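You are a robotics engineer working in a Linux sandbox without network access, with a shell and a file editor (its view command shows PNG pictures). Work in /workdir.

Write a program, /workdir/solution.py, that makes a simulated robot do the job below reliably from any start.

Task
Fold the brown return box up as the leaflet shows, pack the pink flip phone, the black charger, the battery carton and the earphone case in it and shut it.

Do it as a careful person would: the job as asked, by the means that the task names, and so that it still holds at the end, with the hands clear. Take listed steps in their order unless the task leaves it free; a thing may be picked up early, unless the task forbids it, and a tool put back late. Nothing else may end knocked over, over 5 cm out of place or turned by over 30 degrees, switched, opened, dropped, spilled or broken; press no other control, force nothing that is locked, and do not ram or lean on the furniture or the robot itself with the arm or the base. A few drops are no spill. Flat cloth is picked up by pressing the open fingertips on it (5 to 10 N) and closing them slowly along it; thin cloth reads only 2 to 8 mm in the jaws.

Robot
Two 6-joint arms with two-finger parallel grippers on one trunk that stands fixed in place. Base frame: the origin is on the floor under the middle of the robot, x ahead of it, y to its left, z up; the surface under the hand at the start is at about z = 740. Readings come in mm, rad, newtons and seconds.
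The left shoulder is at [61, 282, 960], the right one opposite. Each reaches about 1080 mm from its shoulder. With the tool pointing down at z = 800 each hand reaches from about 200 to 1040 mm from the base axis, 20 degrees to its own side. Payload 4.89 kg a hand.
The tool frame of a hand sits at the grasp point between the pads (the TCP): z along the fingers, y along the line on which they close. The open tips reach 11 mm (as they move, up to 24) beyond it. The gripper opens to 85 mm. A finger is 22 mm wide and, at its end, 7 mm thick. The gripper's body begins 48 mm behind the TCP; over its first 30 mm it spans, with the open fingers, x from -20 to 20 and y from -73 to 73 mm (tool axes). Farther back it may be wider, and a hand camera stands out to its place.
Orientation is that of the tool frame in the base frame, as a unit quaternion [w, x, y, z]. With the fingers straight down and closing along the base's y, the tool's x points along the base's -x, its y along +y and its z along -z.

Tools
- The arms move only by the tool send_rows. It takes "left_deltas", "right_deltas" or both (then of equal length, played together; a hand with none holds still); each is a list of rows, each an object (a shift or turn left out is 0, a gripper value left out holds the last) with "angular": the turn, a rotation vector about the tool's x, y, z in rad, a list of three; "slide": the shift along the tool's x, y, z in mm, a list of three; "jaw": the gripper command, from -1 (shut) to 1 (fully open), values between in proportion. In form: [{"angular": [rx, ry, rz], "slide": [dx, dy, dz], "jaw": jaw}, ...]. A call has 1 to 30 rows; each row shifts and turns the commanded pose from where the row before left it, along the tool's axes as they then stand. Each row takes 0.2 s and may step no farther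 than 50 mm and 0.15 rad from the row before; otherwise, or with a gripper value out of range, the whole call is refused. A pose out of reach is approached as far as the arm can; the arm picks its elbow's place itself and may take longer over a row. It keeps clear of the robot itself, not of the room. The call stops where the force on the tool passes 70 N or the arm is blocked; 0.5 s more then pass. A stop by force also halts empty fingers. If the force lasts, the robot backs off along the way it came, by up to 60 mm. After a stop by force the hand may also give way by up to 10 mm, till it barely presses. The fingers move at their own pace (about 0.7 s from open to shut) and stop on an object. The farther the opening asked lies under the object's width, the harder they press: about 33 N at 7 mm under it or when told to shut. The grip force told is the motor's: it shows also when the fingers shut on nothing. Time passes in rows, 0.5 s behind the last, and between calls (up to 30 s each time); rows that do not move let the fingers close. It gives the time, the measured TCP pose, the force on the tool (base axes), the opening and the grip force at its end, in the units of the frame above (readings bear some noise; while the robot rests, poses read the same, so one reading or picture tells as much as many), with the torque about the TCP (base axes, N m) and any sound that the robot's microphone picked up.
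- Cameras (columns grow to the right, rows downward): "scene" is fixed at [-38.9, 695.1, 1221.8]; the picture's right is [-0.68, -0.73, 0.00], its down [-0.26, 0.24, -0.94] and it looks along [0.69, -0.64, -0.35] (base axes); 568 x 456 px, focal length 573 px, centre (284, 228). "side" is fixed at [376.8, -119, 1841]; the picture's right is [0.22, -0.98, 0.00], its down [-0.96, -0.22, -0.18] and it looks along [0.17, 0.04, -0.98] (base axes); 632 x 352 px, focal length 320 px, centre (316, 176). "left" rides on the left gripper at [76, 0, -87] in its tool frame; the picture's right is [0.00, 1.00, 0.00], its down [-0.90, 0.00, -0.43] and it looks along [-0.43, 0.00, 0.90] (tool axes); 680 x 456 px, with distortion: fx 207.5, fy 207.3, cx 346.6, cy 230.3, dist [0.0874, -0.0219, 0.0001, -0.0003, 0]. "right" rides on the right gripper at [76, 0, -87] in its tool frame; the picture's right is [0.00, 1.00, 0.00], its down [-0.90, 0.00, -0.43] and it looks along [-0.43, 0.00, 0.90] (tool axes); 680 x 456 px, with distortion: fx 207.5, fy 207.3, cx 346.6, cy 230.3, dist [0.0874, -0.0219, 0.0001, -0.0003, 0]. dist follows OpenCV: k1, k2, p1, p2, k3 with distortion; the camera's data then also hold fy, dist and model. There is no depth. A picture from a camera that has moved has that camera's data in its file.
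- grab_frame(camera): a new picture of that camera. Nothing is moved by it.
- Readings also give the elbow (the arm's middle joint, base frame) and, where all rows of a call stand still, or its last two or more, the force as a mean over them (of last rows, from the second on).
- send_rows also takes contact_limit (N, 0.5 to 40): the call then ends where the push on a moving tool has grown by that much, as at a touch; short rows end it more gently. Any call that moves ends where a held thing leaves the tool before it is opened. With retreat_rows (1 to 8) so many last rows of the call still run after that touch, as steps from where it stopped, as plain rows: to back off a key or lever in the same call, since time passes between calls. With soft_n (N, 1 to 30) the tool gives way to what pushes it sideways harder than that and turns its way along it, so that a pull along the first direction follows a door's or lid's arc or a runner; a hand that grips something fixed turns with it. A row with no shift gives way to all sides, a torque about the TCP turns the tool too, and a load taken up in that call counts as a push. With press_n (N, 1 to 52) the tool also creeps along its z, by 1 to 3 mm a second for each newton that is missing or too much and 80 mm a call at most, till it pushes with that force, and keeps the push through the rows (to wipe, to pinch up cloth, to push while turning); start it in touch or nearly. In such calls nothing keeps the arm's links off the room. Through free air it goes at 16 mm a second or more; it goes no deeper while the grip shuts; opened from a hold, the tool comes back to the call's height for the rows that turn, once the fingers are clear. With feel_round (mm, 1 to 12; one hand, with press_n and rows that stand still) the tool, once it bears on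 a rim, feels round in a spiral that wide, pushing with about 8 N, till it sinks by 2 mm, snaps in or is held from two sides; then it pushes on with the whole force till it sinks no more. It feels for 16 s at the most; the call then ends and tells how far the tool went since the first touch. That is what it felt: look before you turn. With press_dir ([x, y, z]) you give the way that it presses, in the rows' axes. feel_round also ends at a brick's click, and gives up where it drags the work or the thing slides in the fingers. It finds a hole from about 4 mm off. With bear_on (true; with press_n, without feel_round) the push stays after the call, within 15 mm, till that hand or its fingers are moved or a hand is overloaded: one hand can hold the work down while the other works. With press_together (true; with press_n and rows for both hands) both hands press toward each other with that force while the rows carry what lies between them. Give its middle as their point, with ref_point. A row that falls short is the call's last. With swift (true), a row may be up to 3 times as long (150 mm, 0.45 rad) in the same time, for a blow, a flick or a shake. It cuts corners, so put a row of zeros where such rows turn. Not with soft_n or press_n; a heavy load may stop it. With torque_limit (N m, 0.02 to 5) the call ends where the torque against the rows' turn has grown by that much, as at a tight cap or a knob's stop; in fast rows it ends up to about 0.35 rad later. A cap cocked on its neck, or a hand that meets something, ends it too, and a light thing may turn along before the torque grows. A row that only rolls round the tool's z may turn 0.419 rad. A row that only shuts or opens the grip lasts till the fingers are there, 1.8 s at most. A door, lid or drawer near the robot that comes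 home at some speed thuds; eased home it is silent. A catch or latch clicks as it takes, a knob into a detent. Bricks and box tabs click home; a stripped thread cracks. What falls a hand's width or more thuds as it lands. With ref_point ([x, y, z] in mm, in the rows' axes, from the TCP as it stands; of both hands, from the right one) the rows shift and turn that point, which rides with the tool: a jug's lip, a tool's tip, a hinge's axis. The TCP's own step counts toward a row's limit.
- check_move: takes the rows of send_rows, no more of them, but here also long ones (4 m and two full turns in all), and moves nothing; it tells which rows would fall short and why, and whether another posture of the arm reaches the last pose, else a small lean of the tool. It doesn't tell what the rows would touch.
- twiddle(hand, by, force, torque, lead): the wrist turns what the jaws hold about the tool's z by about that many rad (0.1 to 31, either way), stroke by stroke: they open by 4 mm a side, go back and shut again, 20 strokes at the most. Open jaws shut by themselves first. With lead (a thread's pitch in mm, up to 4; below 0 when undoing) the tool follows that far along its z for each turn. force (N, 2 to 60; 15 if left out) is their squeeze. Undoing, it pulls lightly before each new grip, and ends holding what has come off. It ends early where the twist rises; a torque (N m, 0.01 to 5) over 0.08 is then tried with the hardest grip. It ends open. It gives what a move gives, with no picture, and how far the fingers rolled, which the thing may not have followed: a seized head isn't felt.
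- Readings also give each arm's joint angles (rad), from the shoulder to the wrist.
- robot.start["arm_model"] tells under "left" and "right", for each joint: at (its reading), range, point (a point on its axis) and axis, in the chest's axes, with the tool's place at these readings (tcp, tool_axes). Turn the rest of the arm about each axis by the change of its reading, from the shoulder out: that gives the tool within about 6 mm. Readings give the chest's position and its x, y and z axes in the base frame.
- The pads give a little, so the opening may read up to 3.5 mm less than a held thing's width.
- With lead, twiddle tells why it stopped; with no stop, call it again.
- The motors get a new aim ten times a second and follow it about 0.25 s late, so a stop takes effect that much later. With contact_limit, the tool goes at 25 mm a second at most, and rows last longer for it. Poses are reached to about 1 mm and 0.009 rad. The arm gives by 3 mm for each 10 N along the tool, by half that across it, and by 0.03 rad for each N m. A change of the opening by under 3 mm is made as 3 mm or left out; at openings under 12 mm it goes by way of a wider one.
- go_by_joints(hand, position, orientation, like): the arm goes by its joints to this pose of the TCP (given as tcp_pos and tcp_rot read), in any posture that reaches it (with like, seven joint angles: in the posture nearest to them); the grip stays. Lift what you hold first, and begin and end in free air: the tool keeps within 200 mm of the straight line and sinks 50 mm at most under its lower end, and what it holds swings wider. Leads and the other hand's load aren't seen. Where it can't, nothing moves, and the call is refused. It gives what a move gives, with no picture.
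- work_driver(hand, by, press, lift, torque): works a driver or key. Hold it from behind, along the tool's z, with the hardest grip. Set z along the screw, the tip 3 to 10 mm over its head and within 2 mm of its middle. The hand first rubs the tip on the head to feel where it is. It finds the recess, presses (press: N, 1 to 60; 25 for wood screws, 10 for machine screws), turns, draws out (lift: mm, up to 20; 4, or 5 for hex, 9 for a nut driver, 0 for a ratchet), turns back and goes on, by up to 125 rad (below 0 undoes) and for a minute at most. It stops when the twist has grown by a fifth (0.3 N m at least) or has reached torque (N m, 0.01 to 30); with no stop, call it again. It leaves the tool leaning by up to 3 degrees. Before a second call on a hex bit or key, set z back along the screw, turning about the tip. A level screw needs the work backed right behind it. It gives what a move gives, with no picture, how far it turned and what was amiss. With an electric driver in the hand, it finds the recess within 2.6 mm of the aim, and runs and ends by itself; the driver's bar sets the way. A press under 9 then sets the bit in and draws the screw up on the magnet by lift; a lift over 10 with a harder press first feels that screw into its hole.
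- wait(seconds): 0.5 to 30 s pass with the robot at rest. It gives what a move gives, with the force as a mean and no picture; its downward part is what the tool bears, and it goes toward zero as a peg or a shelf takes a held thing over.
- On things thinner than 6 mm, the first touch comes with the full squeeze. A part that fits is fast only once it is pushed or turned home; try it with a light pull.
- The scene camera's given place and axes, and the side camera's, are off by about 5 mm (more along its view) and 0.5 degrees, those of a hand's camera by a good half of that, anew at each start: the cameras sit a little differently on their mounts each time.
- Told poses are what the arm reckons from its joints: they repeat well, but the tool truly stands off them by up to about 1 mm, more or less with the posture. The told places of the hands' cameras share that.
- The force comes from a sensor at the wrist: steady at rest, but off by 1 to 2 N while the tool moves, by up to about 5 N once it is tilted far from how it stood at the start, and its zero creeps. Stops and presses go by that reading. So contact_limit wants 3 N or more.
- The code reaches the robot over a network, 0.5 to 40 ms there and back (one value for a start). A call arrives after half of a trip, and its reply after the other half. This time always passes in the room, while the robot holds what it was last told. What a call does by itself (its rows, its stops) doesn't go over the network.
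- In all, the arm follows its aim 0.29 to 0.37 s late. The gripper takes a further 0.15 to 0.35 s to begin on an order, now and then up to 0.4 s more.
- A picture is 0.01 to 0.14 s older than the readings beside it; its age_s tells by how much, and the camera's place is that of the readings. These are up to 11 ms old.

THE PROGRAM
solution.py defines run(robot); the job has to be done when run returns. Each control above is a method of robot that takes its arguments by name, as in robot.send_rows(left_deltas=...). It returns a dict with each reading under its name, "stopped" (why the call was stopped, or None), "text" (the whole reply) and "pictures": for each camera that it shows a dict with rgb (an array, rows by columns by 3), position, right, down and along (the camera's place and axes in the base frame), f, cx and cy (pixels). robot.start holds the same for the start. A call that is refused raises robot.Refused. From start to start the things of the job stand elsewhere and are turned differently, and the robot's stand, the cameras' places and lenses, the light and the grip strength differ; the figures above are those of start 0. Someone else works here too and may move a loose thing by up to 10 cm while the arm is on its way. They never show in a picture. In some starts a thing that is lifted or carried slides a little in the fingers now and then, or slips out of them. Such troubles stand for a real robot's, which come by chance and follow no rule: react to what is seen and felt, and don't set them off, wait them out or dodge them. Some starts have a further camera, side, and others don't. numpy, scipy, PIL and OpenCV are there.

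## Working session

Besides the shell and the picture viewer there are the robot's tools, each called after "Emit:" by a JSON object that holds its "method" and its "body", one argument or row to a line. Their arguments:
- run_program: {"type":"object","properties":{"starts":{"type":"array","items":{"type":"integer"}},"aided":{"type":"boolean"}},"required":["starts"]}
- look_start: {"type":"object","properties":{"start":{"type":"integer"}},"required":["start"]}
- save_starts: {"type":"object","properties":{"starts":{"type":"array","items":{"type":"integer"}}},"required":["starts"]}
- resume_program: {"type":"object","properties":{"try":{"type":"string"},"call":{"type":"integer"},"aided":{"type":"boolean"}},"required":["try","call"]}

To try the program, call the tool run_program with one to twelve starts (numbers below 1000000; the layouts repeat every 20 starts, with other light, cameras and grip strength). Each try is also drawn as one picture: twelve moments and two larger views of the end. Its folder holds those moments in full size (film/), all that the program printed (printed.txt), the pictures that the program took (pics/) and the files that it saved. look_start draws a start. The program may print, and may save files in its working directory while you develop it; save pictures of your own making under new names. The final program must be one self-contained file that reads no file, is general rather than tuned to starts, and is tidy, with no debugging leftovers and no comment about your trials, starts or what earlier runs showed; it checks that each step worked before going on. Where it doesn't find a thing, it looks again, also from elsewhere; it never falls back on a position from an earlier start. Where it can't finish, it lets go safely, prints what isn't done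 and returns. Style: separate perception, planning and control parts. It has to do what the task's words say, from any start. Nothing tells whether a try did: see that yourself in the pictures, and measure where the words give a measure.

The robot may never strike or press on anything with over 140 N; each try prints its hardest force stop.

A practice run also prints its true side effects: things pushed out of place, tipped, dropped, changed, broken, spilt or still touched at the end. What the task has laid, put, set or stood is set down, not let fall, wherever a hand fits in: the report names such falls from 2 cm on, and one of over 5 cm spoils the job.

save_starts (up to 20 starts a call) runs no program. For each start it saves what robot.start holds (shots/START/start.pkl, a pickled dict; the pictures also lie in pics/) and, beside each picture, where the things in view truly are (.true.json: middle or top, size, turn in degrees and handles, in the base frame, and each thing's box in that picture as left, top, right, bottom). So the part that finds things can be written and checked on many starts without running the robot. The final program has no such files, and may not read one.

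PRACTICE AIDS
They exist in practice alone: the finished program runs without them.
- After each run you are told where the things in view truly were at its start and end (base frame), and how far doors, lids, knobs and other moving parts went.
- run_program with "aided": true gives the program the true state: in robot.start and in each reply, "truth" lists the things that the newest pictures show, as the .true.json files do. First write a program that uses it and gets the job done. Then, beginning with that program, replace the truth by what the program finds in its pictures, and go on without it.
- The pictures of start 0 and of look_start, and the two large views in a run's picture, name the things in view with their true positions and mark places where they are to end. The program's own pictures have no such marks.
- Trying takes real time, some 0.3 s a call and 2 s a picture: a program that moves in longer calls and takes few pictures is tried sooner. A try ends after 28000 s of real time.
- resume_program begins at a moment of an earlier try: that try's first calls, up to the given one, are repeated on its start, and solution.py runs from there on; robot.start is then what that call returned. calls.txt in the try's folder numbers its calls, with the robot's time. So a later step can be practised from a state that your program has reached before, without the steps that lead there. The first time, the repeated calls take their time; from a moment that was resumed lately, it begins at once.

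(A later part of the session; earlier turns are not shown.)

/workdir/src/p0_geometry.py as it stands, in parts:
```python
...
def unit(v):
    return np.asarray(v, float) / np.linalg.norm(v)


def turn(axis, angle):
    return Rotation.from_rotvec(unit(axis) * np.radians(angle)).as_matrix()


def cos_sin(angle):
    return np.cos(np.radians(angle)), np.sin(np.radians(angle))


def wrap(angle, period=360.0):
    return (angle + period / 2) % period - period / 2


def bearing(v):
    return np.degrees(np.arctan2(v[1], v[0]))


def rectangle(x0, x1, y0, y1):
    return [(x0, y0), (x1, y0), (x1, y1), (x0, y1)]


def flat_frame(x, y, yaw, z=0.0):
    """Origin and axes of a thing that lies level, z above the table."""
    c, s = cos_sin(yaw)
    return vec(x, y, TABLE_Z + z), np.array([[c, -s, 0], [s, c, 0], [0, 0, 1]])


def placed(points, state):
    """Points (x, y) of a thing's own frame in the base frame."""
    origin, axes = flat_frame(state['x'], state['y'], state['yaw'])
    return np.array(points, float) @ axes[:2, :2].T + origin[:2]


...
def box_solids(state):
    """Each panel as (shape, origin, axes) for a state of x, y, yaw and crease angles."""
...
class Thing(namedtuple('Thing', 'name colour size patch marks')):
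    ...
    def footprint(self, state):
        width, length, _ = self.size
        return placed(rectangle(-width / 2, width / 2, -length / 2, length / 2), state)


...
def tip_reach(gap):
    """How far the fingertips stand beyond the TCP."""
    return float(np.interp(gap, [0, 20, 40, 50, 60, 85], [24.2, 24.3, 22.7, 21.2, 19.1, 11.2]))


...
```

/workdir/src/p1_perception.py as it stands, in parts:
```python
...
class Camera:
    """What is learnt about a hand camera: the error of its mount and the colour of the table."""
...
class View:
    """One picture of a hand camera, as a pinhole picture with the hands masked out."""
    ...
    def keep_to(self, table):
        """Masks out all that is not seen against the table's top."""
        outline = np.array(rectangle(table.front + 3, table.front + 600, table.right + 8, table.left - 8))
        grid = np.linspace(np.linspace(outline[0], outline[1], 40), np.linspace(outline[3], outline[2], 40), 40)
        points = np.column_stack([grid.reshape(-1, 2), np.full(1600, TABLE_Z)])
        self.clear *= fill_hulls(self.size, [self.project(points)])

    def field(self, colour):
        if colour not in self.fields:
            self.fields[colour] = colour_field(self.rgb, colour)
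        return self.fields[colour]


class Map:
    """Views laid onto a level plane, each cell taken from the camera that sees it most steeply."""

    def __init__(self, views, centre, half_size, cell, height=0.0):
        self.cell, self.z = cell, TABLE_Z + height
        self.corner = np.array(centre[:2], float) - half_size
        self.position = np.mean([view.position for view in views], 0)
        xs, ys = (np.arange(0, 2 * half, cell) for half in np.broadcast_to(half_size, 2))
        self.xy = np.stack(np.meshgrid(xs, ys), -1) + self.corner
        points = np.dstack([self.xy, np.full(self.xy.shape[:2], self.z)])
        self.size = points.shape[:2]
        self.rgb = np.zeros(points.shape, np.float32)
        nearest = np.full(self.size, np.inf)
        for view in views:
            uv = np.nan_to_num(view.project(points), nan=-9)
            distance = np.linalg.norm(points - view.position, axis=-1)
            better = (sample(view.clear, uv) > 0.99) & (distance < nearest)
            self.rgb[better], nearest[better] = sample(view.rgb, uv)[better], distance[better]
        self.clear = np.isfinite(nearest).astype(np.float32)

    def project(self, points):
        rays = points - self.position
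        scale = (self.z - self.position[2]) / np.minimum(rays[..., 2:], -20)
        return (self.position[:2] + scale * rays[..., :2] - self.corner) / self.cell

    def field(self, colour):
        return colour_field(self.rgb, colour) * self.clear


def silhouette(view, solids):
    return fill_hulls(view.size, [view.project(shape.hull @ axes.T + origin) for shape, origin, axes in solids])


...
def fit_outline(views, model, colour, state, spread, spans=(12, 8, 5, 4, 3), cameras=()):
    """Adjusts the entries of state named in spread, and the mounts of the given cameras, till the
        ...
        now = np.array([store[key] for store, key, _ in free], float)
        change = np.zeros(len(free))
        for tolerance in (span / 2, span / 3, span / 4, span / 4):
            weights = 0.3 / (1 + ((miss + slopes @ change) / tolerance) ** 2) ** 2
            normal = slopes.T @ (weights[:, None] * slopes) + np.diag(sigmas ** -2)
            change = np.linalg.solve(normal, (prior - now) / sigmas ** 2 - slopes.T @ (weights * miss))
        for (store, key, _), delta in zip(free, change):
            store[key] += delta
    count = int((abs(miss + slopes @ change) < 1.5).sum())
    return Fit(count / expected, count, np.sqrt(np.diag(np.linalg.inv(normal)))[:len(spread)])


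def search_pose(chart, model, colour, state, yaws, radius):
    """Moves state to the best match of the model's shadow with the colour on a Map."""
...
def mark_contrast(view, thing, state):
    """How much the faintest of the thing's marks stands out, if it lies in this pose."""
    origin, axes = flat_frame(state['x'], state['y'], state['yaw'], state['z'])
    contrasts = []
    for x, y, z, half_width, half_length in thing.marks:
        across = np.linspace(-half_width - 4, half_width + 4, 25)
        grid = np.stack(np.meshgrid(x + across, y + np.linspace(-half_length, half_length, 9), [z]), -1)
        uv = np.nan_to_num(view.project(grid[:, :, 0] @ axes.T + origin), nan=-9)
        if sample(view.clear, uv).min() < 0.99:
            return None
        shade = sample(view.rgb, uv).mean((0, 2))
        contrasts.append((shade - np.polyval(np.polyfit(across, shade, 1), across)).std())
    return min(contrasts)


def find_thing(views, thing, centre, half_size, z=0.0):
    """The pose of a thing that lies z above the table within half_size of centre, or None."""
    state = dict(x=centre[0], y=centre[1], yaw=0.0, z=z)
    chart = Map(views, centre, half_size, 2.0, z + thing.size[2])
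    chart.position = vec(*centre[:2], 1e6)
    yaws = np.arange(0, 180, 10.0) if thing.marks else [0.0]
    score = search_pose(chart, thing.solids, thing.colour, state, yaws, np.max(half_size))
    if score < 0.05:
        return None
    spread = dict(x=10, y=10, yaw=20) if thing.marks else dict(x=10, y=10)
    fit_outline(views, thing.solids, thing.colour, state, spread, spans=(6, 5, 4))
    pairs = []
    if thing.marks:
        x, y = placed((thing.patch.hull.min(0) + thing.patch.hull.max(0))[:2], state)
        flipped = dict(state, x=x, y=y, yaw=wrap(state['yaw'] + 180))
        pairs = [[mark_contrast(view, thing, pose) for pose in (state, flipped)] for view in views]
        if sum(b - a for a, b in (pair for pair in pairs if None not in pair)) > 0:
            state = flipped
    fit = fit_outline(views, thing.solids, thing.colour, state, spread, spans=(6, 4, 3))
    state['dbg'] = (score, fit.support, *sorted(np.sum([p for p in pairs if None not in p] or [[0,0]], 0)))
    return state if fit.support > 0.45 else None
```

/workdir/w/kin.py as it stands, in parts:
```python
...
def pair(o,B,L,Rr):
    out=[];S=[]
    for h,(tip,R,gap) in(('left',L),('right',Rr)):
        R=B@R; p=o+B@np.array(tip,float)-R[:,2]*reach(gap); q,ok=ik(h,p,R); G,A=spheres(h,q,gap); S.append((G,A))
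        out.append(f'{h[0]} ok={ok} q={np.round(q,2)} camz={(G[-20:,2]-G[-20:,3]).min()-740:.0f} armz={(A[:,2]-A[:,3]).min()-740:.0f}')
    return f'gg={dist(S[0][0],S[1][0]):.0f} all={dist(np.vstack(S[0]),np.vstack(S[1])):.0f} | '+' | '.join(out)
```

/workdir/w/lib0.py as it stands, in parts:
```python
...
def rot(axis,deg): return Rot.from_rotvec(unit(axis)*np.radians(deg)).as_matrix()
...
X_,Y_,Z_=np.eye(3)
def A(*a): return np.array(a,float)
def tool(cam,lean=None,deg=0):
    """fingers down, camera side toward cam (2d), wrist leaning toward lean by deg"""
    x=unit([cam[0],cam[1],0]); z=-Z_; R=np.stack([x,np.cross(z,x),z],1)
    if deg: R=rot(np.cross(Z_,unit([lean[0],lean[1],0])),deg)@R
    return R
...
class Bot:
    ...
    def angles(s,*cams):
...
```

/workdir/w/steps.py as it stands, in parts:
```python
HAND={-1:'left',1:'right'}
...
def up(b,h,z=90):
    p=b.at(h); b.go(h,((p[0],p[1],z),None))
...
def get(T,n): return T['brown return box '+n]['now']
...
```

```bash
cd /workdir; cat > w/t12.py <<'E'
exec(open('/workdir/w/lib0.py').read()); exec(open('/workdir/w/kin.py').read())
def show(tag,x,y,yaw,L,R): print(tag,(x,y,yaw),pair(A(x,y,740),rot(Z_,yaw),L,R).split(' | ')[0])
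for x,y in((460,0),(460,110),(570,-110),(570,110)):
    show('inspect',x,y,-90,((-90,26,150),tool([0,-1]),0),((90,26,150),tool([0,-1]),0))
    show('side',x,y,-90,((-73,0,20),tool([-1,0],[1,0],4),0),((45,0,3),tool([1,0],[1,0],10),40))
    show('ear',x,y,-90,((-45,0,3),tool([-1,0],[-1,0],10),40),((80,8,14),tool([0,-1]),30))
    show('front',x,y,-90,((0,-45,50),tool([0,-1],[0,1],4),0),((25,25,3),tool([1,1],[1,1],20),40))
    show('roll',x,y,-90,((-10,-50,10),tool([-1,0]),30),((25,25,3),tool([1,1],[1,1],20),40))
    show('flap',x,y,-90,((-35,150,3),tool([-1,-1],[-1,-1],20),40),((15,240,25),tool([0,1],[0,-1],4),0))
    for hx in(-35,-55):
        show('lidup%d'%hx,x,y,-90,((hx,-66,45),tool([0,-1],[0,-1],25),40),((87.5,125,111),rot(X_,55)@tool([0,-1]),0))
    show('shut',x,y,-90,((-10,-66,45),tool([0,-1],[0,-1],25),40),((10,40,72),tool([1,0],[0,1],27),66))
    show('tuck',x,y,-90,((-15,-62,50),tool([0,-1],[0,-1],10),0),((15,35,55),tool([1,0],[0,1],25),66))
for x,y,yaw,s in((612,42,-145,-1),(549,109,-122,-1),(597,68,127,1),(665,-103,-113,-1)):
    B=rot(Z_,yaw); own=lambda h:(B.T@A(0,-h,0))[:2]
    show('first L',x,y,yaw,((s*73,0,20),tool([s,0],[-s,0],4),0),((-s*45,0,3),tool(own(1),own(1),10),40))
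    show('first R',x,y,yaw,((s*45,0,3),tool(own(-1),own(-1),10),40),((-s*73,0,20),tool([-s,0],[s,0],4),0))
E
python3 w/t12.py | paste - - 
```

```text
inspect (460, 0, -90) gg=58 all=58	side (460, 0, -90) gg=57 all=56
ear (460, 0, -90) gg=46 all=46	front (460, 0, -90) gg=44 all=44
roll (460, 0, -90) gg=33 all=33	flap (460, 0, -90) gg=65 all=65
lidup-35 (460, 0, -90) gg=57 all=50	lidup-55 (460, 0, -90) gg=72 all=68
shut (460, 0, -90) gg=72 all=72	tuck (460, 0, -90) gg=54 all=54
inspect (460, 110, -90) gg=58 all=58	side (460, 110, -90) gg=57 all=57
ear (460, 110, -90) gg=46 all=46	front (460, 110, -90) gg=44 all=44
roll (460, 110, -90) gg=33 all=33	flap (460, 110, -90) gg=65 all=65
lidup-35 (460, 110, -90) gg=57 all=51	lidup-55 (460, 110, -90) gg=72 all=70
shut (460, 110, -90) gg=72 all=72	tuck (460, 110, -90) gg=54 all=54
inspect (570, -110, -90) gg=58 all=58	side (570, -110, -90) gg=57 all=57
ear (570, -110, -90) gg=46 all=46	front (570, -110, -90) gg=44 all=23
roll (570, -110, -90) gg=33 all=29	flap (570, -110, -90) gg=65 all=55
lidup-35 (570, -110, -90) gg=57 all=49	lidup-55 (570, -110, -90) gg=72 all=66
shut (570, -110, -90) gg=72 all=72	tuck (570, -110, -90) gg=54 all=54
inspect (570, 110, -90) gg=58 all=58	side (570, 110, -90) gg=57 all=57
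ear (570, 110, -90) gg=46 all=46	front (570, 110, -90) gg=44 all=44
roll (570, 110, -90) gg=33 all=33	flap (570, 110, -90) gg=65 all=65
lidup-35 (570, 110, -90) gg=57 all=52	lidup-55 (570, 110, -90) gg=72 all=70
shut (570, 110, -90) gg=72 all=72	tuck (570, 110, -90) gg=54 all=54
first L (612, 42, -145) gg=48 all=37	first R (612, 42, -145) gg=48 all=35
first L (549, 109, -122) gg=54 all=52	first R (549, 109, -122) gg=54 all=50
first L (597, 68, 127) gg=53 all=52	first R (597, 68, 127) gg=53 all=52
first L (665, -103, -113) gg=55 all=55	first R (665, -103, -113) gg=55 all=55
```

```bash
cd /workdir; python3 - <<'E'
s=open('src/p1_perception.py').read()
s=s.replace('''    """Views laid onto a level plane, each cell taken from the camera that sees it most steeply."""

    def __init__(self, views, centre, half_size, cell, height=0.0):''','''    """Views laid onto a level plane, each cell taken from the camera that sees it most steeply.
    Models are cast onto it from the cameras or, if plumb, straight down."""

    def __init__(self, views, centre, half_size, cell, height=0.0, plumb=False):''')
s=s.replace("self.position = np.mean([view.position for view in views], 0)","self.position = np.mean([view.position for view in views], 0) + plumb * 1e6 * EZ")
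s=s.replace('''    chart = Map(views, centre, half_size, 2.0, z + thing.size[2])
    chart.position = vec(*centre[:2], 1e6)
''','''    chart = Map(views, centre, half_size, 2.0, z + thing.size[2], plumb=True)
''')
s=s.replace('''    """How much the faintest of the thing's marks stands out, if it lies in this pose."""''','''    """How much the faintest of the thing's marks stands out, if it lies in this pose.
    Marks that are out of sight count as barely seen."""''')
s=s.replace("            return None\n        shade =","            return 0.015\n        shade =")
a=s.index("    yaws = np.arange(0, 180, 10.0) if thing.marks")
s=s[:a]+'''    yaws = np.arange(0, 180, 10.0) if thing.marks else [0.0]
    if search_pose(chart, thing.solids, thing.colour, state, yaws, np.max(half_size)) < 0.05:
        return None
    state = refine_thing(views, thing, state)
    if state and thing.marks:
        x, y = placed((thing.patch.hull.min(0) + thing.patch.hull.max(0))[:2], state)
        flipped = dict(state, x=x, y=y, yaw=wrap(state['yaw'] + 180))
        state = max(state, flipped, key=lambda pose: sum(mark_contrast(view, thing, pose) for view in views))
        state = refine_thing(views, thing, state)
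    return state


def refine_thing(views, thing, state):
    """The pose of a thing that lies within a few mm of state, or None."""
    state = dict(state)
    spread = dict(x=5, y=5, yaw=10) if thing.marks else dict(x=5, y=5)
    fit = fit_outline(views, thing.solids, thing.colour, state, spread, spans=(8, 6, 5, 4))
    return state if fit.support > 0.45 else None


def refine_box(views, state, loose):
    """Fits the box's pose, and the angles of its folded creases to within loose degrees."""
    spread = dict(x=8, y=8, yaw=4, **{name: loose for name in PANELS if state.get(name)})
    fit = fit_outline(views, box_solids, 'brown', state, spread)
    return fit


def track_box(views, state, loose=5.0):
    """The state of the box, which was last seen in state and may have been moved, or None."""
    near = dict(state)
    fit = refine_box(views, near, loose)
    if fit.support < 0.7:
        far = dict(state)
        chart = Map(views, placed((0, 50), state), 360, 4.0)
        for swing in (45, 12, 6):
            search_pose(chart, box_solids, 'brown', far, far['yaw'] + np.arange(-swing, swing + 1, 3.0), 140)
        far_fit = refine_box(views, far, loose)
        if far_fit.support > fit.support + 0.1:
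            near, fit = far, far_fit
    return near if fit.support > 0.5 and fit.count > 30 else None


def likeliest_angle(views, state, name, angles):
    """The angle of a crease whose silhouette agrees best with the views; the first one wins a tie."""
    def agreement(angle):
        solids = box_solids({**state, name: angle})
        return sum((silhouette(view, solids) * view.clear * (np.minimum(view.field('brown'), 1) - 0.5)).sum()
                   for view in views)

    scores = np.array([agreement(angle) for angle in angles])
    scores[0] += 15
    return float(angles[np.argmax(scores)])
'''
s=s.replace("count = int((abs(miss + slopes @ change) < 1.5).sum())","count = int((abs(miss + slopes @ change) < 0.6 * spans[-1]).sum())")
open('src/p1_perception.py','w').write(s)
E
cat > src/p2_planning.py <<'E'


# ======================================================================================
# Planning
# ======================================================================================

Pose = namedtuple('Pose', 'tcp axes gap')     # a gap of None leaves the fingers as they are
FRONT, BACK = (0, -1), (0, 1)
BASE_FRAME = (np.zeros(3), np.eye(3))


def box_frame(state):
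    return flat_frame(state['x'], state['y'], state['yaw'])


def in_base(pose, frame):
    origin, axes = frame
    return Pose(origin + axes @ pose.tcp, axes @ pose.axes, pose.gap)


def pointing(camera, lean=0.0, toward=None):
    """Tool axes with the fingers down, the camera on the given side and the wrist leaning."""
    x = unit(vec(*camera, 0))
    upright = np.column_stack([x, np.cross(-EZ, x), -EZ])
    return turn(np.cross(EZ, x if toward is None else vec(*toward, 0)), lean) @ upright


def tip_at(point, axes, gap, across=0.0, along=0.0):
    """The pose that puts a point of the fingertips' plane (in the tool's x and y) at a place."""
    return Pose(vec(*point) - axes @ vec(across, along, tip_reach(gap)), axes, gap)


def raised(pose, height):
    return pose._replace(tcp=pose.tcp + height * EZ)


def wrist_spin(hand, pose):
    """The turn of the hand about the vertical, counted from the middle of the wrist's range."""
    return wrap(bearing(-pose.axes[:, 0]) - bearing(pose.tcp[:2] - (61, -282 * hand)))


def crossing(hand, start, goal, height):
    """A way in the base frame: up till the fingertips clear a height, round within the wrist's
    range, and on to the place above the goal."""
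    def lifted(pose):
        return raised(pose, max(0.0, TABLE_Z + height + 24 - pose.tcp[2]))

    first, last = lifted(start)._replace(gap=None), lifted(goal)
    way = [first] if first.tcp[2] > start.tcp[2] + 1 else []
    swing = wrist_spin(hand, last) - wrist_spin(hand, first)
    if abs(swing) > 120:
        middle = first._replace(tcp=(first.tcp + last.tcp) / 2)
        half = wrist_spin(hand, first) + swing / 2 - wrist_spin(hand, middle)
        way.append(Pose(middle.tcp, turn(EZ, half) @ pointing(first.axes[:2, 0]), goal.gap))
    return way + [last]


def box_height(state):
    return max((shape.hull @ axes.T + origin)[:, 2].max() for shape, origin, axes in box_solids(state)) - TABLE_Z


# ---- Folding strokes, in the box frame ----

class Crease:
    """Poses of the closed fingers that raise a panel which lies flat beyond a crease."""

    def __init__(self, place, outward, width):
        self.place, self.outward, self.width = vec(*place, 0), vec(*outward, 0), width
        self.axes = pointing(outward, -4)

    def at(self, out, z):
        return tip_at(self.place + out * self.outward + z * EZ, self.axes, 0, across=-11)

    def measure(self, tcp, axes):
        """Distance beyond the crease and height of the fingers' leading edge."""
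        edge = tcp + axes @ vec(-11, 0, tip_reach(0)) - self.place
        return edge @ self.outward, edge[2]

    def on_edge(self, angle, preload, drop):
        c, s = cos_sin(angle)
        return self.at(self.width * c + HALF * s - preload, HALF + self.width * s - HALF * c - drop)

    def on_face(self, angle, radius):
        c, s = cos_sin(angle)
        return self.at(radius * c + HALF * s, HALF + radius * s - HALF * c)

    def to_edge(self, preload):
        return [self.at(self.width + 5, -0.5), self.at(self.width - preload, -0.5)]

    def pry(self, preload):
        """Lifts the edge by friction, takes a new hold lower down, and lifts again."""
        def lift(heights, drop, lead):
            return [self.on_edge(np.degrees(np.arcsin((z + lead) / self.width)), preload, drop) for z in heights]

        out = self.width + 2
        again = [self.at(out, 6)] + [self.at(u, -0.5) for u in (out, out, out - 4)]
        again += [self.at(self.width - preload, -0.5)] * 2
        return lift((1, 2, 3, 4, 5.2, 6.4, 7.5), 0.5, 0) + again + lift((1.5, 3, 5, 7, 9, 11.5, 14, 16.5), 3, 2.5)

    def swing(self, fold):
        """Gets behind the pried panel and pushes it over to the angle fold."""
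        out = self.width + 2
        way = [self.at(out, 12), self.at(out, 2), self.at(out, 2), self.on_edge(14, 2, 8)]
        way += [self.on_edge(angle, 3, 7) for angle in (18, 24, 31, 40, 50, 60, 70)]
        return way + [self.on_face(angle, self.width - 9) for angle in np.linspace(85, fold, (fold - 85) // 12 + 2)]

    def leave(self, fold):
        way = [self.on_face(angle, self.width - 9) for angle in ((fold + 95) / 2, 95)]
        return way + [self.at(0.6 * self.width, 70)]


def holding(place, toward, lean):
    """Parted fingertips resting on a flat panel."""
    return tip_at((*place, 2 * HALF + 11 * cos_sin(lean)[1]), pointing(toward, lean), 40)


def holding_rim(x):
    """Parted fingertips resting on the top of the front wall, leaning clear of the lid."""
    return tip_at((x, -62, RIM + 2.5), pointing(FRONT, 25), 40, across=-11)


def ear_strokes(side, end):
    """Start, stroke and exit of the hand that turns an ear in and bends it back against its side."""
    def outside(x, y, z=10):
        axes = pointing(FRONT, 18, (side, 0))
        return Pose(vec(side * x, end * y, z) - 22 * axes[:, 2], axes, 0)

    def inside(x, y, gap, z=14):
        return Pose(vec(side * (x + gap / 2), end * y, z + 22), pointing(FRONT), gap)

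    def round_corner(angle):
        c, s = cos_sin(angle)
        return inside(95 - 38 * s, 63.5 + 38 * c, 50 if angle <= 90 else 7 + 38 * s)

    push = [outside(115, 99), outside(100, 100), outside(85, 99), outside(72, 95)]
    bend = [inside(66, 92, 25)] + [round_corner(angle) for angle in (55, 70, 85, 100, 115, 130)]
    bend += [inside(71, 30, 32), inside(72, 23, 28)] + [inside(80.5, 23, 13)] * 4
    leave = [inside(74, y, 21) for y in (23, 23, 8, -8, -8)] + [inside(74, -8, 21, 74)]
    return outside(140, 97), push, bend, leave


def front_wall_strokes(crease):
    """After prying: stands the front wall up, creases its top, and leaves."""
    def over_top(angle):
        (c, s), (c_half, s_half) = cos_sin(angle), cos_sin(angle / 2)
        return crease.at(HALF * c - 7 * s_half - 33 * s, 44.75 + 7 * c_half + 33 * c + HALF * s)

    way = [crease.on_edge(angle, 4, 4) for angle in (15, 19, 24)]
    way += [crease.on_edge(angle, 3, 7) for angle in (31, 40, 50, 60, 70)]
    way += [crease.on_face(80, 83), crease.on_face(90, 83)] + [over_top(angle) for angle in (20, 45, 65, 85)]
    return way, [over_top(60), over_top(30), crease.at(10, 100), crease.at(40, 110)]


def roll_strokes():
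    """One finger rolls the inner wall over and down while the other backs the front wall.
    Returns the start, the strokes with their step lengths, and the exit."""
    def astride(inner, outer, gap=None):
        span, middle = vec(*inner) - outer, (vec(*inner) + outer) / 2
        pose = tip_at((-10, *middle), pointing((-1, 0), bearing(span), FRONT), np.linalg.norm(span))
        return pose if gap is None else pose._replace(gap=gap)

    strokes = [([astride((-115, 70), (-165, 52))], 20),
               ([astride((-75, 77), (-125, 59)), astride((-52, 73), (-102, 55))], 14),
               ([astride((-38, 62), (-88, 44)), astride((-32, 52), (-82, 34))], 12),
               ([astride((-32, 49), (-69, 35)), astride((-33, 40), (-69, 27))], 6),
               ([astride((-33, 30), (-68.5, 20)), astride((-35, 20), (-68.5, 14))], 6),
               ([astride((-38, 12), (-68.5, 9)), astride((-41, 6), (-68.5, 6))], 4)]
    strokes += [([astride((y, 5.5), (-68, 5.5))] * 2, 6) for y in (-45, -49, -53, -57)]
    strokes += [([astride((-58, 5.5), (-68, 5.5), 6)] * 5, 6)]
    return astride((-115, 110), (-165, 92)), strokes, astride((-53, 70), (-73, 70))


def lid_point(back, lid, along=LID, outward=HALF):
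    """Y and Z of a point on the lid's outer face, for the angles of the back wall and the lid."""
    (c, s), (c_lid, s_lid) = cos_sin(back), cos_sin(back + lid)
    return END_Y + WALL * c + along * c_lid + outward * s_lid, HALF + WALL * s + along * s_lid - outward * c_lid


def wing_grip(angle, height, gap):
    """The right hand astride the standing right wing, with lid and back wall raised by an angle."""
    pivot, swing = vec(0, END_Y, HALF), turn(EX, angle)
    return tip_at(pivot + swing @ (vec(WING_X, 190, HALF + height) - pivot), swing @ pointing(FRONT), gap)


def back_wall_strokes():
    """The right hand reaches in from the side, under the sprung lid, and stands the back wall up.
    Returns the start, the way under the lid, the lift and the exit."""
    axes = pointing(FRONT, 50, (1, 0))

    def rod(x, y, z):
        return tip_at((x, y, z), axes, 0, across=11, along=7 * np.sign(axes[2, 1]))

    def behind(back, lid, along):
        y, z = lid_point(back, lid, along)
        return rod(76.5, y, z - 14.6 * max(cos_sin(back + lid)[0], 0))

    lift = [behind(*stage) for stage in ((20, 0, 80), (30, 1, 78), (40, 3, 75), (50, 5, 70),
                                         (60, 7, 65), (70, 9, 60), (80, 11, 55), (90, 13, 50))]
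    y, z = lid_point(90, 13, 50)
    return rod(125, 178, 14), [rod(76.5, 178, 14)], lift, [rod(125, y + 20, z), rod(150, y + 20, z + 30)]


def behind_lid(y, z, lean, gap):
    """The right hand behind the lid, with the outer edge of its front finger at y and z."""
    return tip_at((10, y, z), pointing((1, 0), lean, BACK), gap, along=gap / 2 + 7)


def lid_strokes():
    """Start and strokes, with their step lengths, that bring the lid well over the tray."""
    def on_lid(lid, along, lean, gap):
        return behind_lid(*lid_point(91, lid, along), lean, gap)

    strokes = [([behind_lid(184, 92, 12, 0), behind_lid(150, 115, 14, 0), behind_lid(110, 131, 14, 0)], 12),
               ([on_lid(5, 95, 14, 0), on_lid(20, 92, 15, 20), on_lid(35, 88, 18, 45)], 12),
               ([on_lid(46, 82, 23, 66)], 8), ([on_lid(52, 78, 25, 66), on_lid(56, 75, 26, 66)], 6)]
    return behind_lid(220, 92, 10, 0), strokes


def lid_ajar(opening):
    """One finger on the lid, which stands open by an angle, the other behind the back wall."""
    y, z = lid_point(90, 90 - opening, 70)
    return behind_lid(y, z, bearing((68.2 - y, z - 38)), 66)


def tucking(y, z):
    return tip_at((-15, y, z), pointing(FRONT, 10), 0, across=-11)


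def on_flap(flap, opening):
    """The left fingers behind the flap's edge, kept above the front wall."""
    y, z = lid_point(90, 90 - opening, LID, 0)
    c, s = cos_sin(180 - opening + flap)
    y, z = y + FLAP * c + HALF * s, z + FLAP * s - HALF * c
    height = max(z - 12, RIM + 3)
    return tucking(y + (z - height) * 0.176, height)


# ---- Where the box is worked on, and where the things wait ----

WORK_ZONES = (rectangle(-168, 168, -192, 300), rectangle(0, 190, 135, 220))
BLANK_HULL = cv2.convexHull(np.vstack([p.shape.hull[:, :2] for p in PANELS.values()]).astype(np.float32))[:, 0]
BLANK_MIDDLE = (0, 53)


def overlap(a, b):
    return cv2.intersectConvexConvex(np.float32(a), np.float32(b))[0] > 0


def inflated(polygon, margin):
    ring = [margin * vec(*cos_sin(angle)) for angle in range(0, 360, 45)]
    return cv2.convexHull(np.float32([point + shift for point in polygon for shift in ring]))[:, 0]


def work_place(table, state):
    """Square to the robot, with the lid within reach and short of the leaflet."""
    return dict(x=min(table.front + 130, 565), y=float(np.clip(state['y'], -70, 90)), yaw=-90.0)


def well_placed(table, state):
    goal = work_place(table, state)
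    return (abs(state['x'] - goal['x']) < 18 and abs(state['y'] - goal['y']) < 15
            and abs(wrap(state['yaw'] - goal['yaw'])) < 5)


def slide_path(state, goal):
    """Poses of the box on its way to the goal: first toward the robot, then round and across."""
    start, end = placed(BLANK_MIDDLE, state), placed(BLANK_MIDDLE, goal)
    drawn = vec(min(start[0], end[0]), start[1])
    swing = wrap(goal['yaw'] - state['yaw'])
    stages = [(start + (drawn - start) * t, state['yaw']) for t in (0, 0.5)]
    stages += [(drawn + (end - drawn) * t, state['yaw'] + swing * t)
               for t in np.linspace(0, 1, 2 + int(abs(swing) / 8))]
    path = []
    for middle, yaw in stages:
        x, y = middle - placed(BLANK_MIDDLE, dict(x=0, y=0, yaw=yaw))
        path.append(dict(x=x, y=y, yaw=yaw))
    return path


def leftward_side(state):
    """The side of the box that faces the left arm."""
    return RIGHT if cos_sin(state['yaw'])[1] > 0 else LEFT


def needed_room(table, state):
    """Convex areas of the table that the box and the fingers will pass over."""
    if well_placed(table, state):
        return [placed(zone, state) for zone in WORK_ZONES]
    goal, side = work_place(table, state), leftward_side(state)
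    areas = [placed(zone, goal) for zone in WORK_ZONES] + [placed(rectangle(0, side * 175, -25, 25), state)]
    return areas + [inflated(placed(BLANK_HULL, pose), 10) for pose in slide_path(state, goal)]


def parking_place(thing, state, room, others, table):
    """The nearest pose that is clear of the needed room and leaves space for the fingers."""
    xs = np.arange(table.front + 70, min(table.front + 380, 800), 15)
    ys = np.arange(table.right + 70, table.left - 70, 15)
    places = sorted(((x, y) for x in xs for y in ys), key=lambda p: np.hypot(p[0] - state['x'], p[1] - state['y']))
    for x, y in places:
        pose = dict(state, x=x, y=y)
        outline = thing.footprint(pose)
        if not (any(overlap(inflated(outline, 20), area) for area in room)
                or any(overlap(inflated(outline, 32), other) for other in others)):
            return pose
    return None


# ---- Gripping and packing ----

# Direction of the line on which the fingers close and the grip point, both in the thing's frame;
# the width there, and how far under that width the fingers are sent.
Grip = namedtuple('Grip', 'direction point width squeeze')
GRIPS = {PHONE.name: Grip(0, (0, 0), 44, 8), CHARGER.name: Grip(0, (0, 8), 36, 8),
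         BATTERY.name: Grip(90, (0, 0), 58, 4), CASE.name: Grip(None, (0, 0), 46, 8)}
TIP_CLEARANCE = 5.0

# Middle of each thing in the box, and whether the fingers close along Y there.
Slot = namedtuple('Slot', 'x y along_y')
SLOTS = {PHONE.name: Slot(-32, -17, True), CHARGER.name: Slot(49.5, -21, True),
         BATTERY.name: Slot(-38, 30.5, False), CASE.name: Slot(42, 26, False)}


def grip_pose(hand, thing, state, obstacles, box):
    """The best pose, in the base frame, for taking a thing: fingers clear of the obstacles, the
    camera clear of a raised lid and the wrist near the middle of its range."""
    grip = GRIPS[thing.name]
    x, y = placed(grip.point, state)
    lines = np.arange(0, 180, 15.0) if grip.direction is None else [state['yaw'] + grip.direction]
    lid = placed(rectangle(-100, 100, 60, 230), box) if box.get('back') else None

    def cost(camera):
        frame = dict(x=x, y=y, yaw=camera)
        value = abs(wrist_spin(hand, pose(camera)) - 20 * hand)
        for margin in (4, 8, 14):
            reach = grip.width / 2 + 10 + margin
            fingers = placed(rectangle(-11 - margin / 2, 11 + margin / 2, -reach, reach), frame)
            value += 300 * any(overlap(fingers, obstacle) for obstacle in obstacles)
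        if lid is not None and overlap(placed(rectangle(0, 115, -38, 38), frame), lid):
            value += 80
        return value

    def pose(camera):
        return tip_at((x, y, TABLE_Z + state['z'] + TIP_CLEARANCE), pointing(cos_sin(camera)), grip.width)

    return pose(min((line + quarter for line in lines for quarter in (90, -90)), key=cost))


def carried(held, gripped, state):
    """The hand's pose that brings a thing, gripped in the state held, into another state."""
    (origin, axes), (new_origin, new_axes) = (flat_frame(s['x'], s['y'], s['yaw'], s['z']) for s in (held, state))
    swing = new_axes @ axes.T
    return Pose(new_origin + swing @ (gripped.tcp - origin), swing @ gripped.axes, None)


def packed_state(hand, thing, held, gripped, box):
    """The thing's state in its slot, turned so that the camera faces away from the lid."""
    slot = SLOTS[thing.name]
    camera = box['yaw'] + bearing((hand, 0) if slot.along_y else FRONT)
    yaw = held['yaw'] + camera - bearing(gripped.axes[:, 0])
    if thing.marks:
        yaw -= wrap(yaw - box['yaw'], 90)
    x, y = placed((slot.x, slot.y), box)
    return dict(x=x, y=y, yaw=yaw, z=2 * HALF)


def in_box_frame(points, box):
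    origin, axes = box_frame(box)
    return (np.asarray(points) - origin[:2]) @ axes[:2, :2]


def lies_inside(thing, state, box):
    """Whether a thing lies on the base, clear of where the wings and the flap come down."""
    x, y = in_box_frame(thing.footprint(state) if thing.marks else placed(thing.patch.hull[:, :2], state), box).T
    return abs(x).max() < 84 and y.min() > -51 and y.max() < 58
E
cat > src/p3_control.py <<'E'


# ======================================================================================
# Control
# ======================================================================================

class Trouble(Exception):
    """A step did not go as planned; it may be tried again."""


def fill_in(start, way, step):
    """Poses one row apart along a way, with a short rest at each sharp change of direction."""
    poses, last_stride = [], None
    for goal in way:
        twist = Rotation.from_matrix(start.axes.T @ goal.axes).as_rotvec()
        angle, tip = np.linalg.norm(twist), start.tcp + 24 * start.axes[:, 2]
        shift = goal.tcp + 24 * goal.axes[:, 2] - tip
        n = int(np.ceil(max(1, (np.linalg.norm(shift) + 24 * angle) / step - 1e-6, angle / 0.14)))
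        bend = 0 if last_stride is None else np.linalg.norm(shift / n - last_stride)
        poses += poses[-1:] * (int(bend > 14) + int(bend > 35))
        for i in range(1, n + 1):
            axes = start.axes @ Rotation.from_rotvec(twist * i / n).as_matrix()
            poses.append(Pose(tip + shift * i / n - 24 * axes[:, 2], axes, goal.gap))
        start, last_stride = goal, shift / n
    return poses


def jaw_command(gap):
    return float(np.clip(gap / 42.5 - 1, -1, 1))


class Arms:
    """Moves the hands through poses and keeps track of what they were last told."""

    def __init__(self, robot):
        self.robot = robot
        self.reading = robot.start
        self.aim = {hand: self.pose(hand) for hand in HAND}

    def pose(self, hand):
        name = HAND[hand]
        w, x, y, z = self.reading[f'{name}_tcp_rot']
        return Pose(vec(*self.reading[f'{name}_tcp_pos']), Rotation.from_quat([x, y, z, w]).as_matrix(),
                    self.reading[f'{name}_finger_gap'])

    def force(self, hand):
        return vec(*self.reading[f'{HAND[hand]}_force'])

    def unloaded(self, hand):
        """The pose that the hand is driven to, judged by where it is and how far it is bent."""
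        pose, force = self.pose(hand), self.force(hand)
        if np.linalg.norm(force) < 6:
            return pose
        return pose._replace(tcp=pose.tcp - pose.axes @ (vec(0.15, 0.15, 0.3) * (force @ pose.axes)))

    def rows(self, hand, poses):
        rows = []
        for pose in poses:
            last, self.aim[hand] = self.aim[hand], pose
            rows.append({'slide': (last.axes.T @ (pose.tcp - last.tcp)).tolist(),
                         'angular': Rotation.from_matrix(last.axes.T @ pose.axes).as_rotvec().tolist()})
            if pose.gap is not None:
                rows[-1]['jaw'] = jaw_command(pose.gap)
        return rows

    def move(self, ways, frame=BASE_FRAME, step=45, **limits):
        """Moves each hand along its way. Returns whether a contact_limit ended the move early."""
        paths = {hand: fill_in(self.aim[hand], [in_base(pose, frame) for pose in way], step)
                 for hand, way in ways.items()}
        count = max(map(len, paths.values()))
        paths = {hand: path + path[-1:] * (count - len(path)) for hand, path in paths.items()}
        for first in range(0, count, 30):
            rows = {f'{HAND[hand]}_deltas': self.rows(hand, path[first:first + 30]) for hand, path in paths.items()}
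            self.reading = self.robot.send_rows(**rows, **limits)
            stopped = self.reading['stopped']
            if stopped:
                self.aim = {hand: self.unloaded(hand) for hand in HAND}
                if 'contact_limit' in limits:
                    return True
                raise Trouble(f'a move was stopped: {stopped}')
            for hand in paths:
                self.check_arrival(hand)
        return False

    def check_arrival(self, hand):
        pose, load = self.pose(hand), np.linalg.norm(self.force(hand))
        miss = np.linalg.norm(pose.tcp - self.aim[hand].tcp)
        skew = Rotation.from_matrix(pose.axes.T @ self.aim[hand].axes).magnitude()
        short = miss > 8 + 0.4 * load or skew > 0.06 + 0.004 * load
        if short or (load < 3 and (miss > 2.5 or skew > 0.03)):
            self.aim[hand] = self.unloaded(hand)
        if short:
            raise Trouble(f'the {HAND[hand]} hand fell short of its goal')

    def travel(self, goals, height, frame=BASE_FRAME, step=45):
        """Brings hands above their goals, with the fingertips at least height above the table."""
        self.move({hand: crossing(hand, self.aim[hand], in_base(goal, frame), height)
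                   for hand, goal in goals.items()}, step=step)

    def set_gap(self, hand, gap):
        """Opens or shuts the fingers and returns the opening that they reach."""
        self.reading = self.robot.send_rows(**{f'{HAND[hand]}_deltas': [{'jaw': jaw_command(gap)}]})
        return self.pose(hand).gap

    def wait(self, seconds):
        self.reading = self.robot.wait(seconds=seconds)


class Eyes:
    """Takes pictures with the hand cameras."""

    def __init__(self, arms):
        self.arms = arms
        self.cameras = {hand: Camera() for hand in HAND}
        self.table = None

    def look(self, *hands):
        views = []
        for hand in hands:
            picture = self.arms.robot.grab_frame(camera=HAND[hand])['pictures'][HAND[hand]]
            views.append(View(picture, self.cameras[hand], [self.arms.pose(each) for each in HAND]))
            if self.table:
                views[-1].keep_to(self.table)
        return views
E
```

```text
(no output)
```

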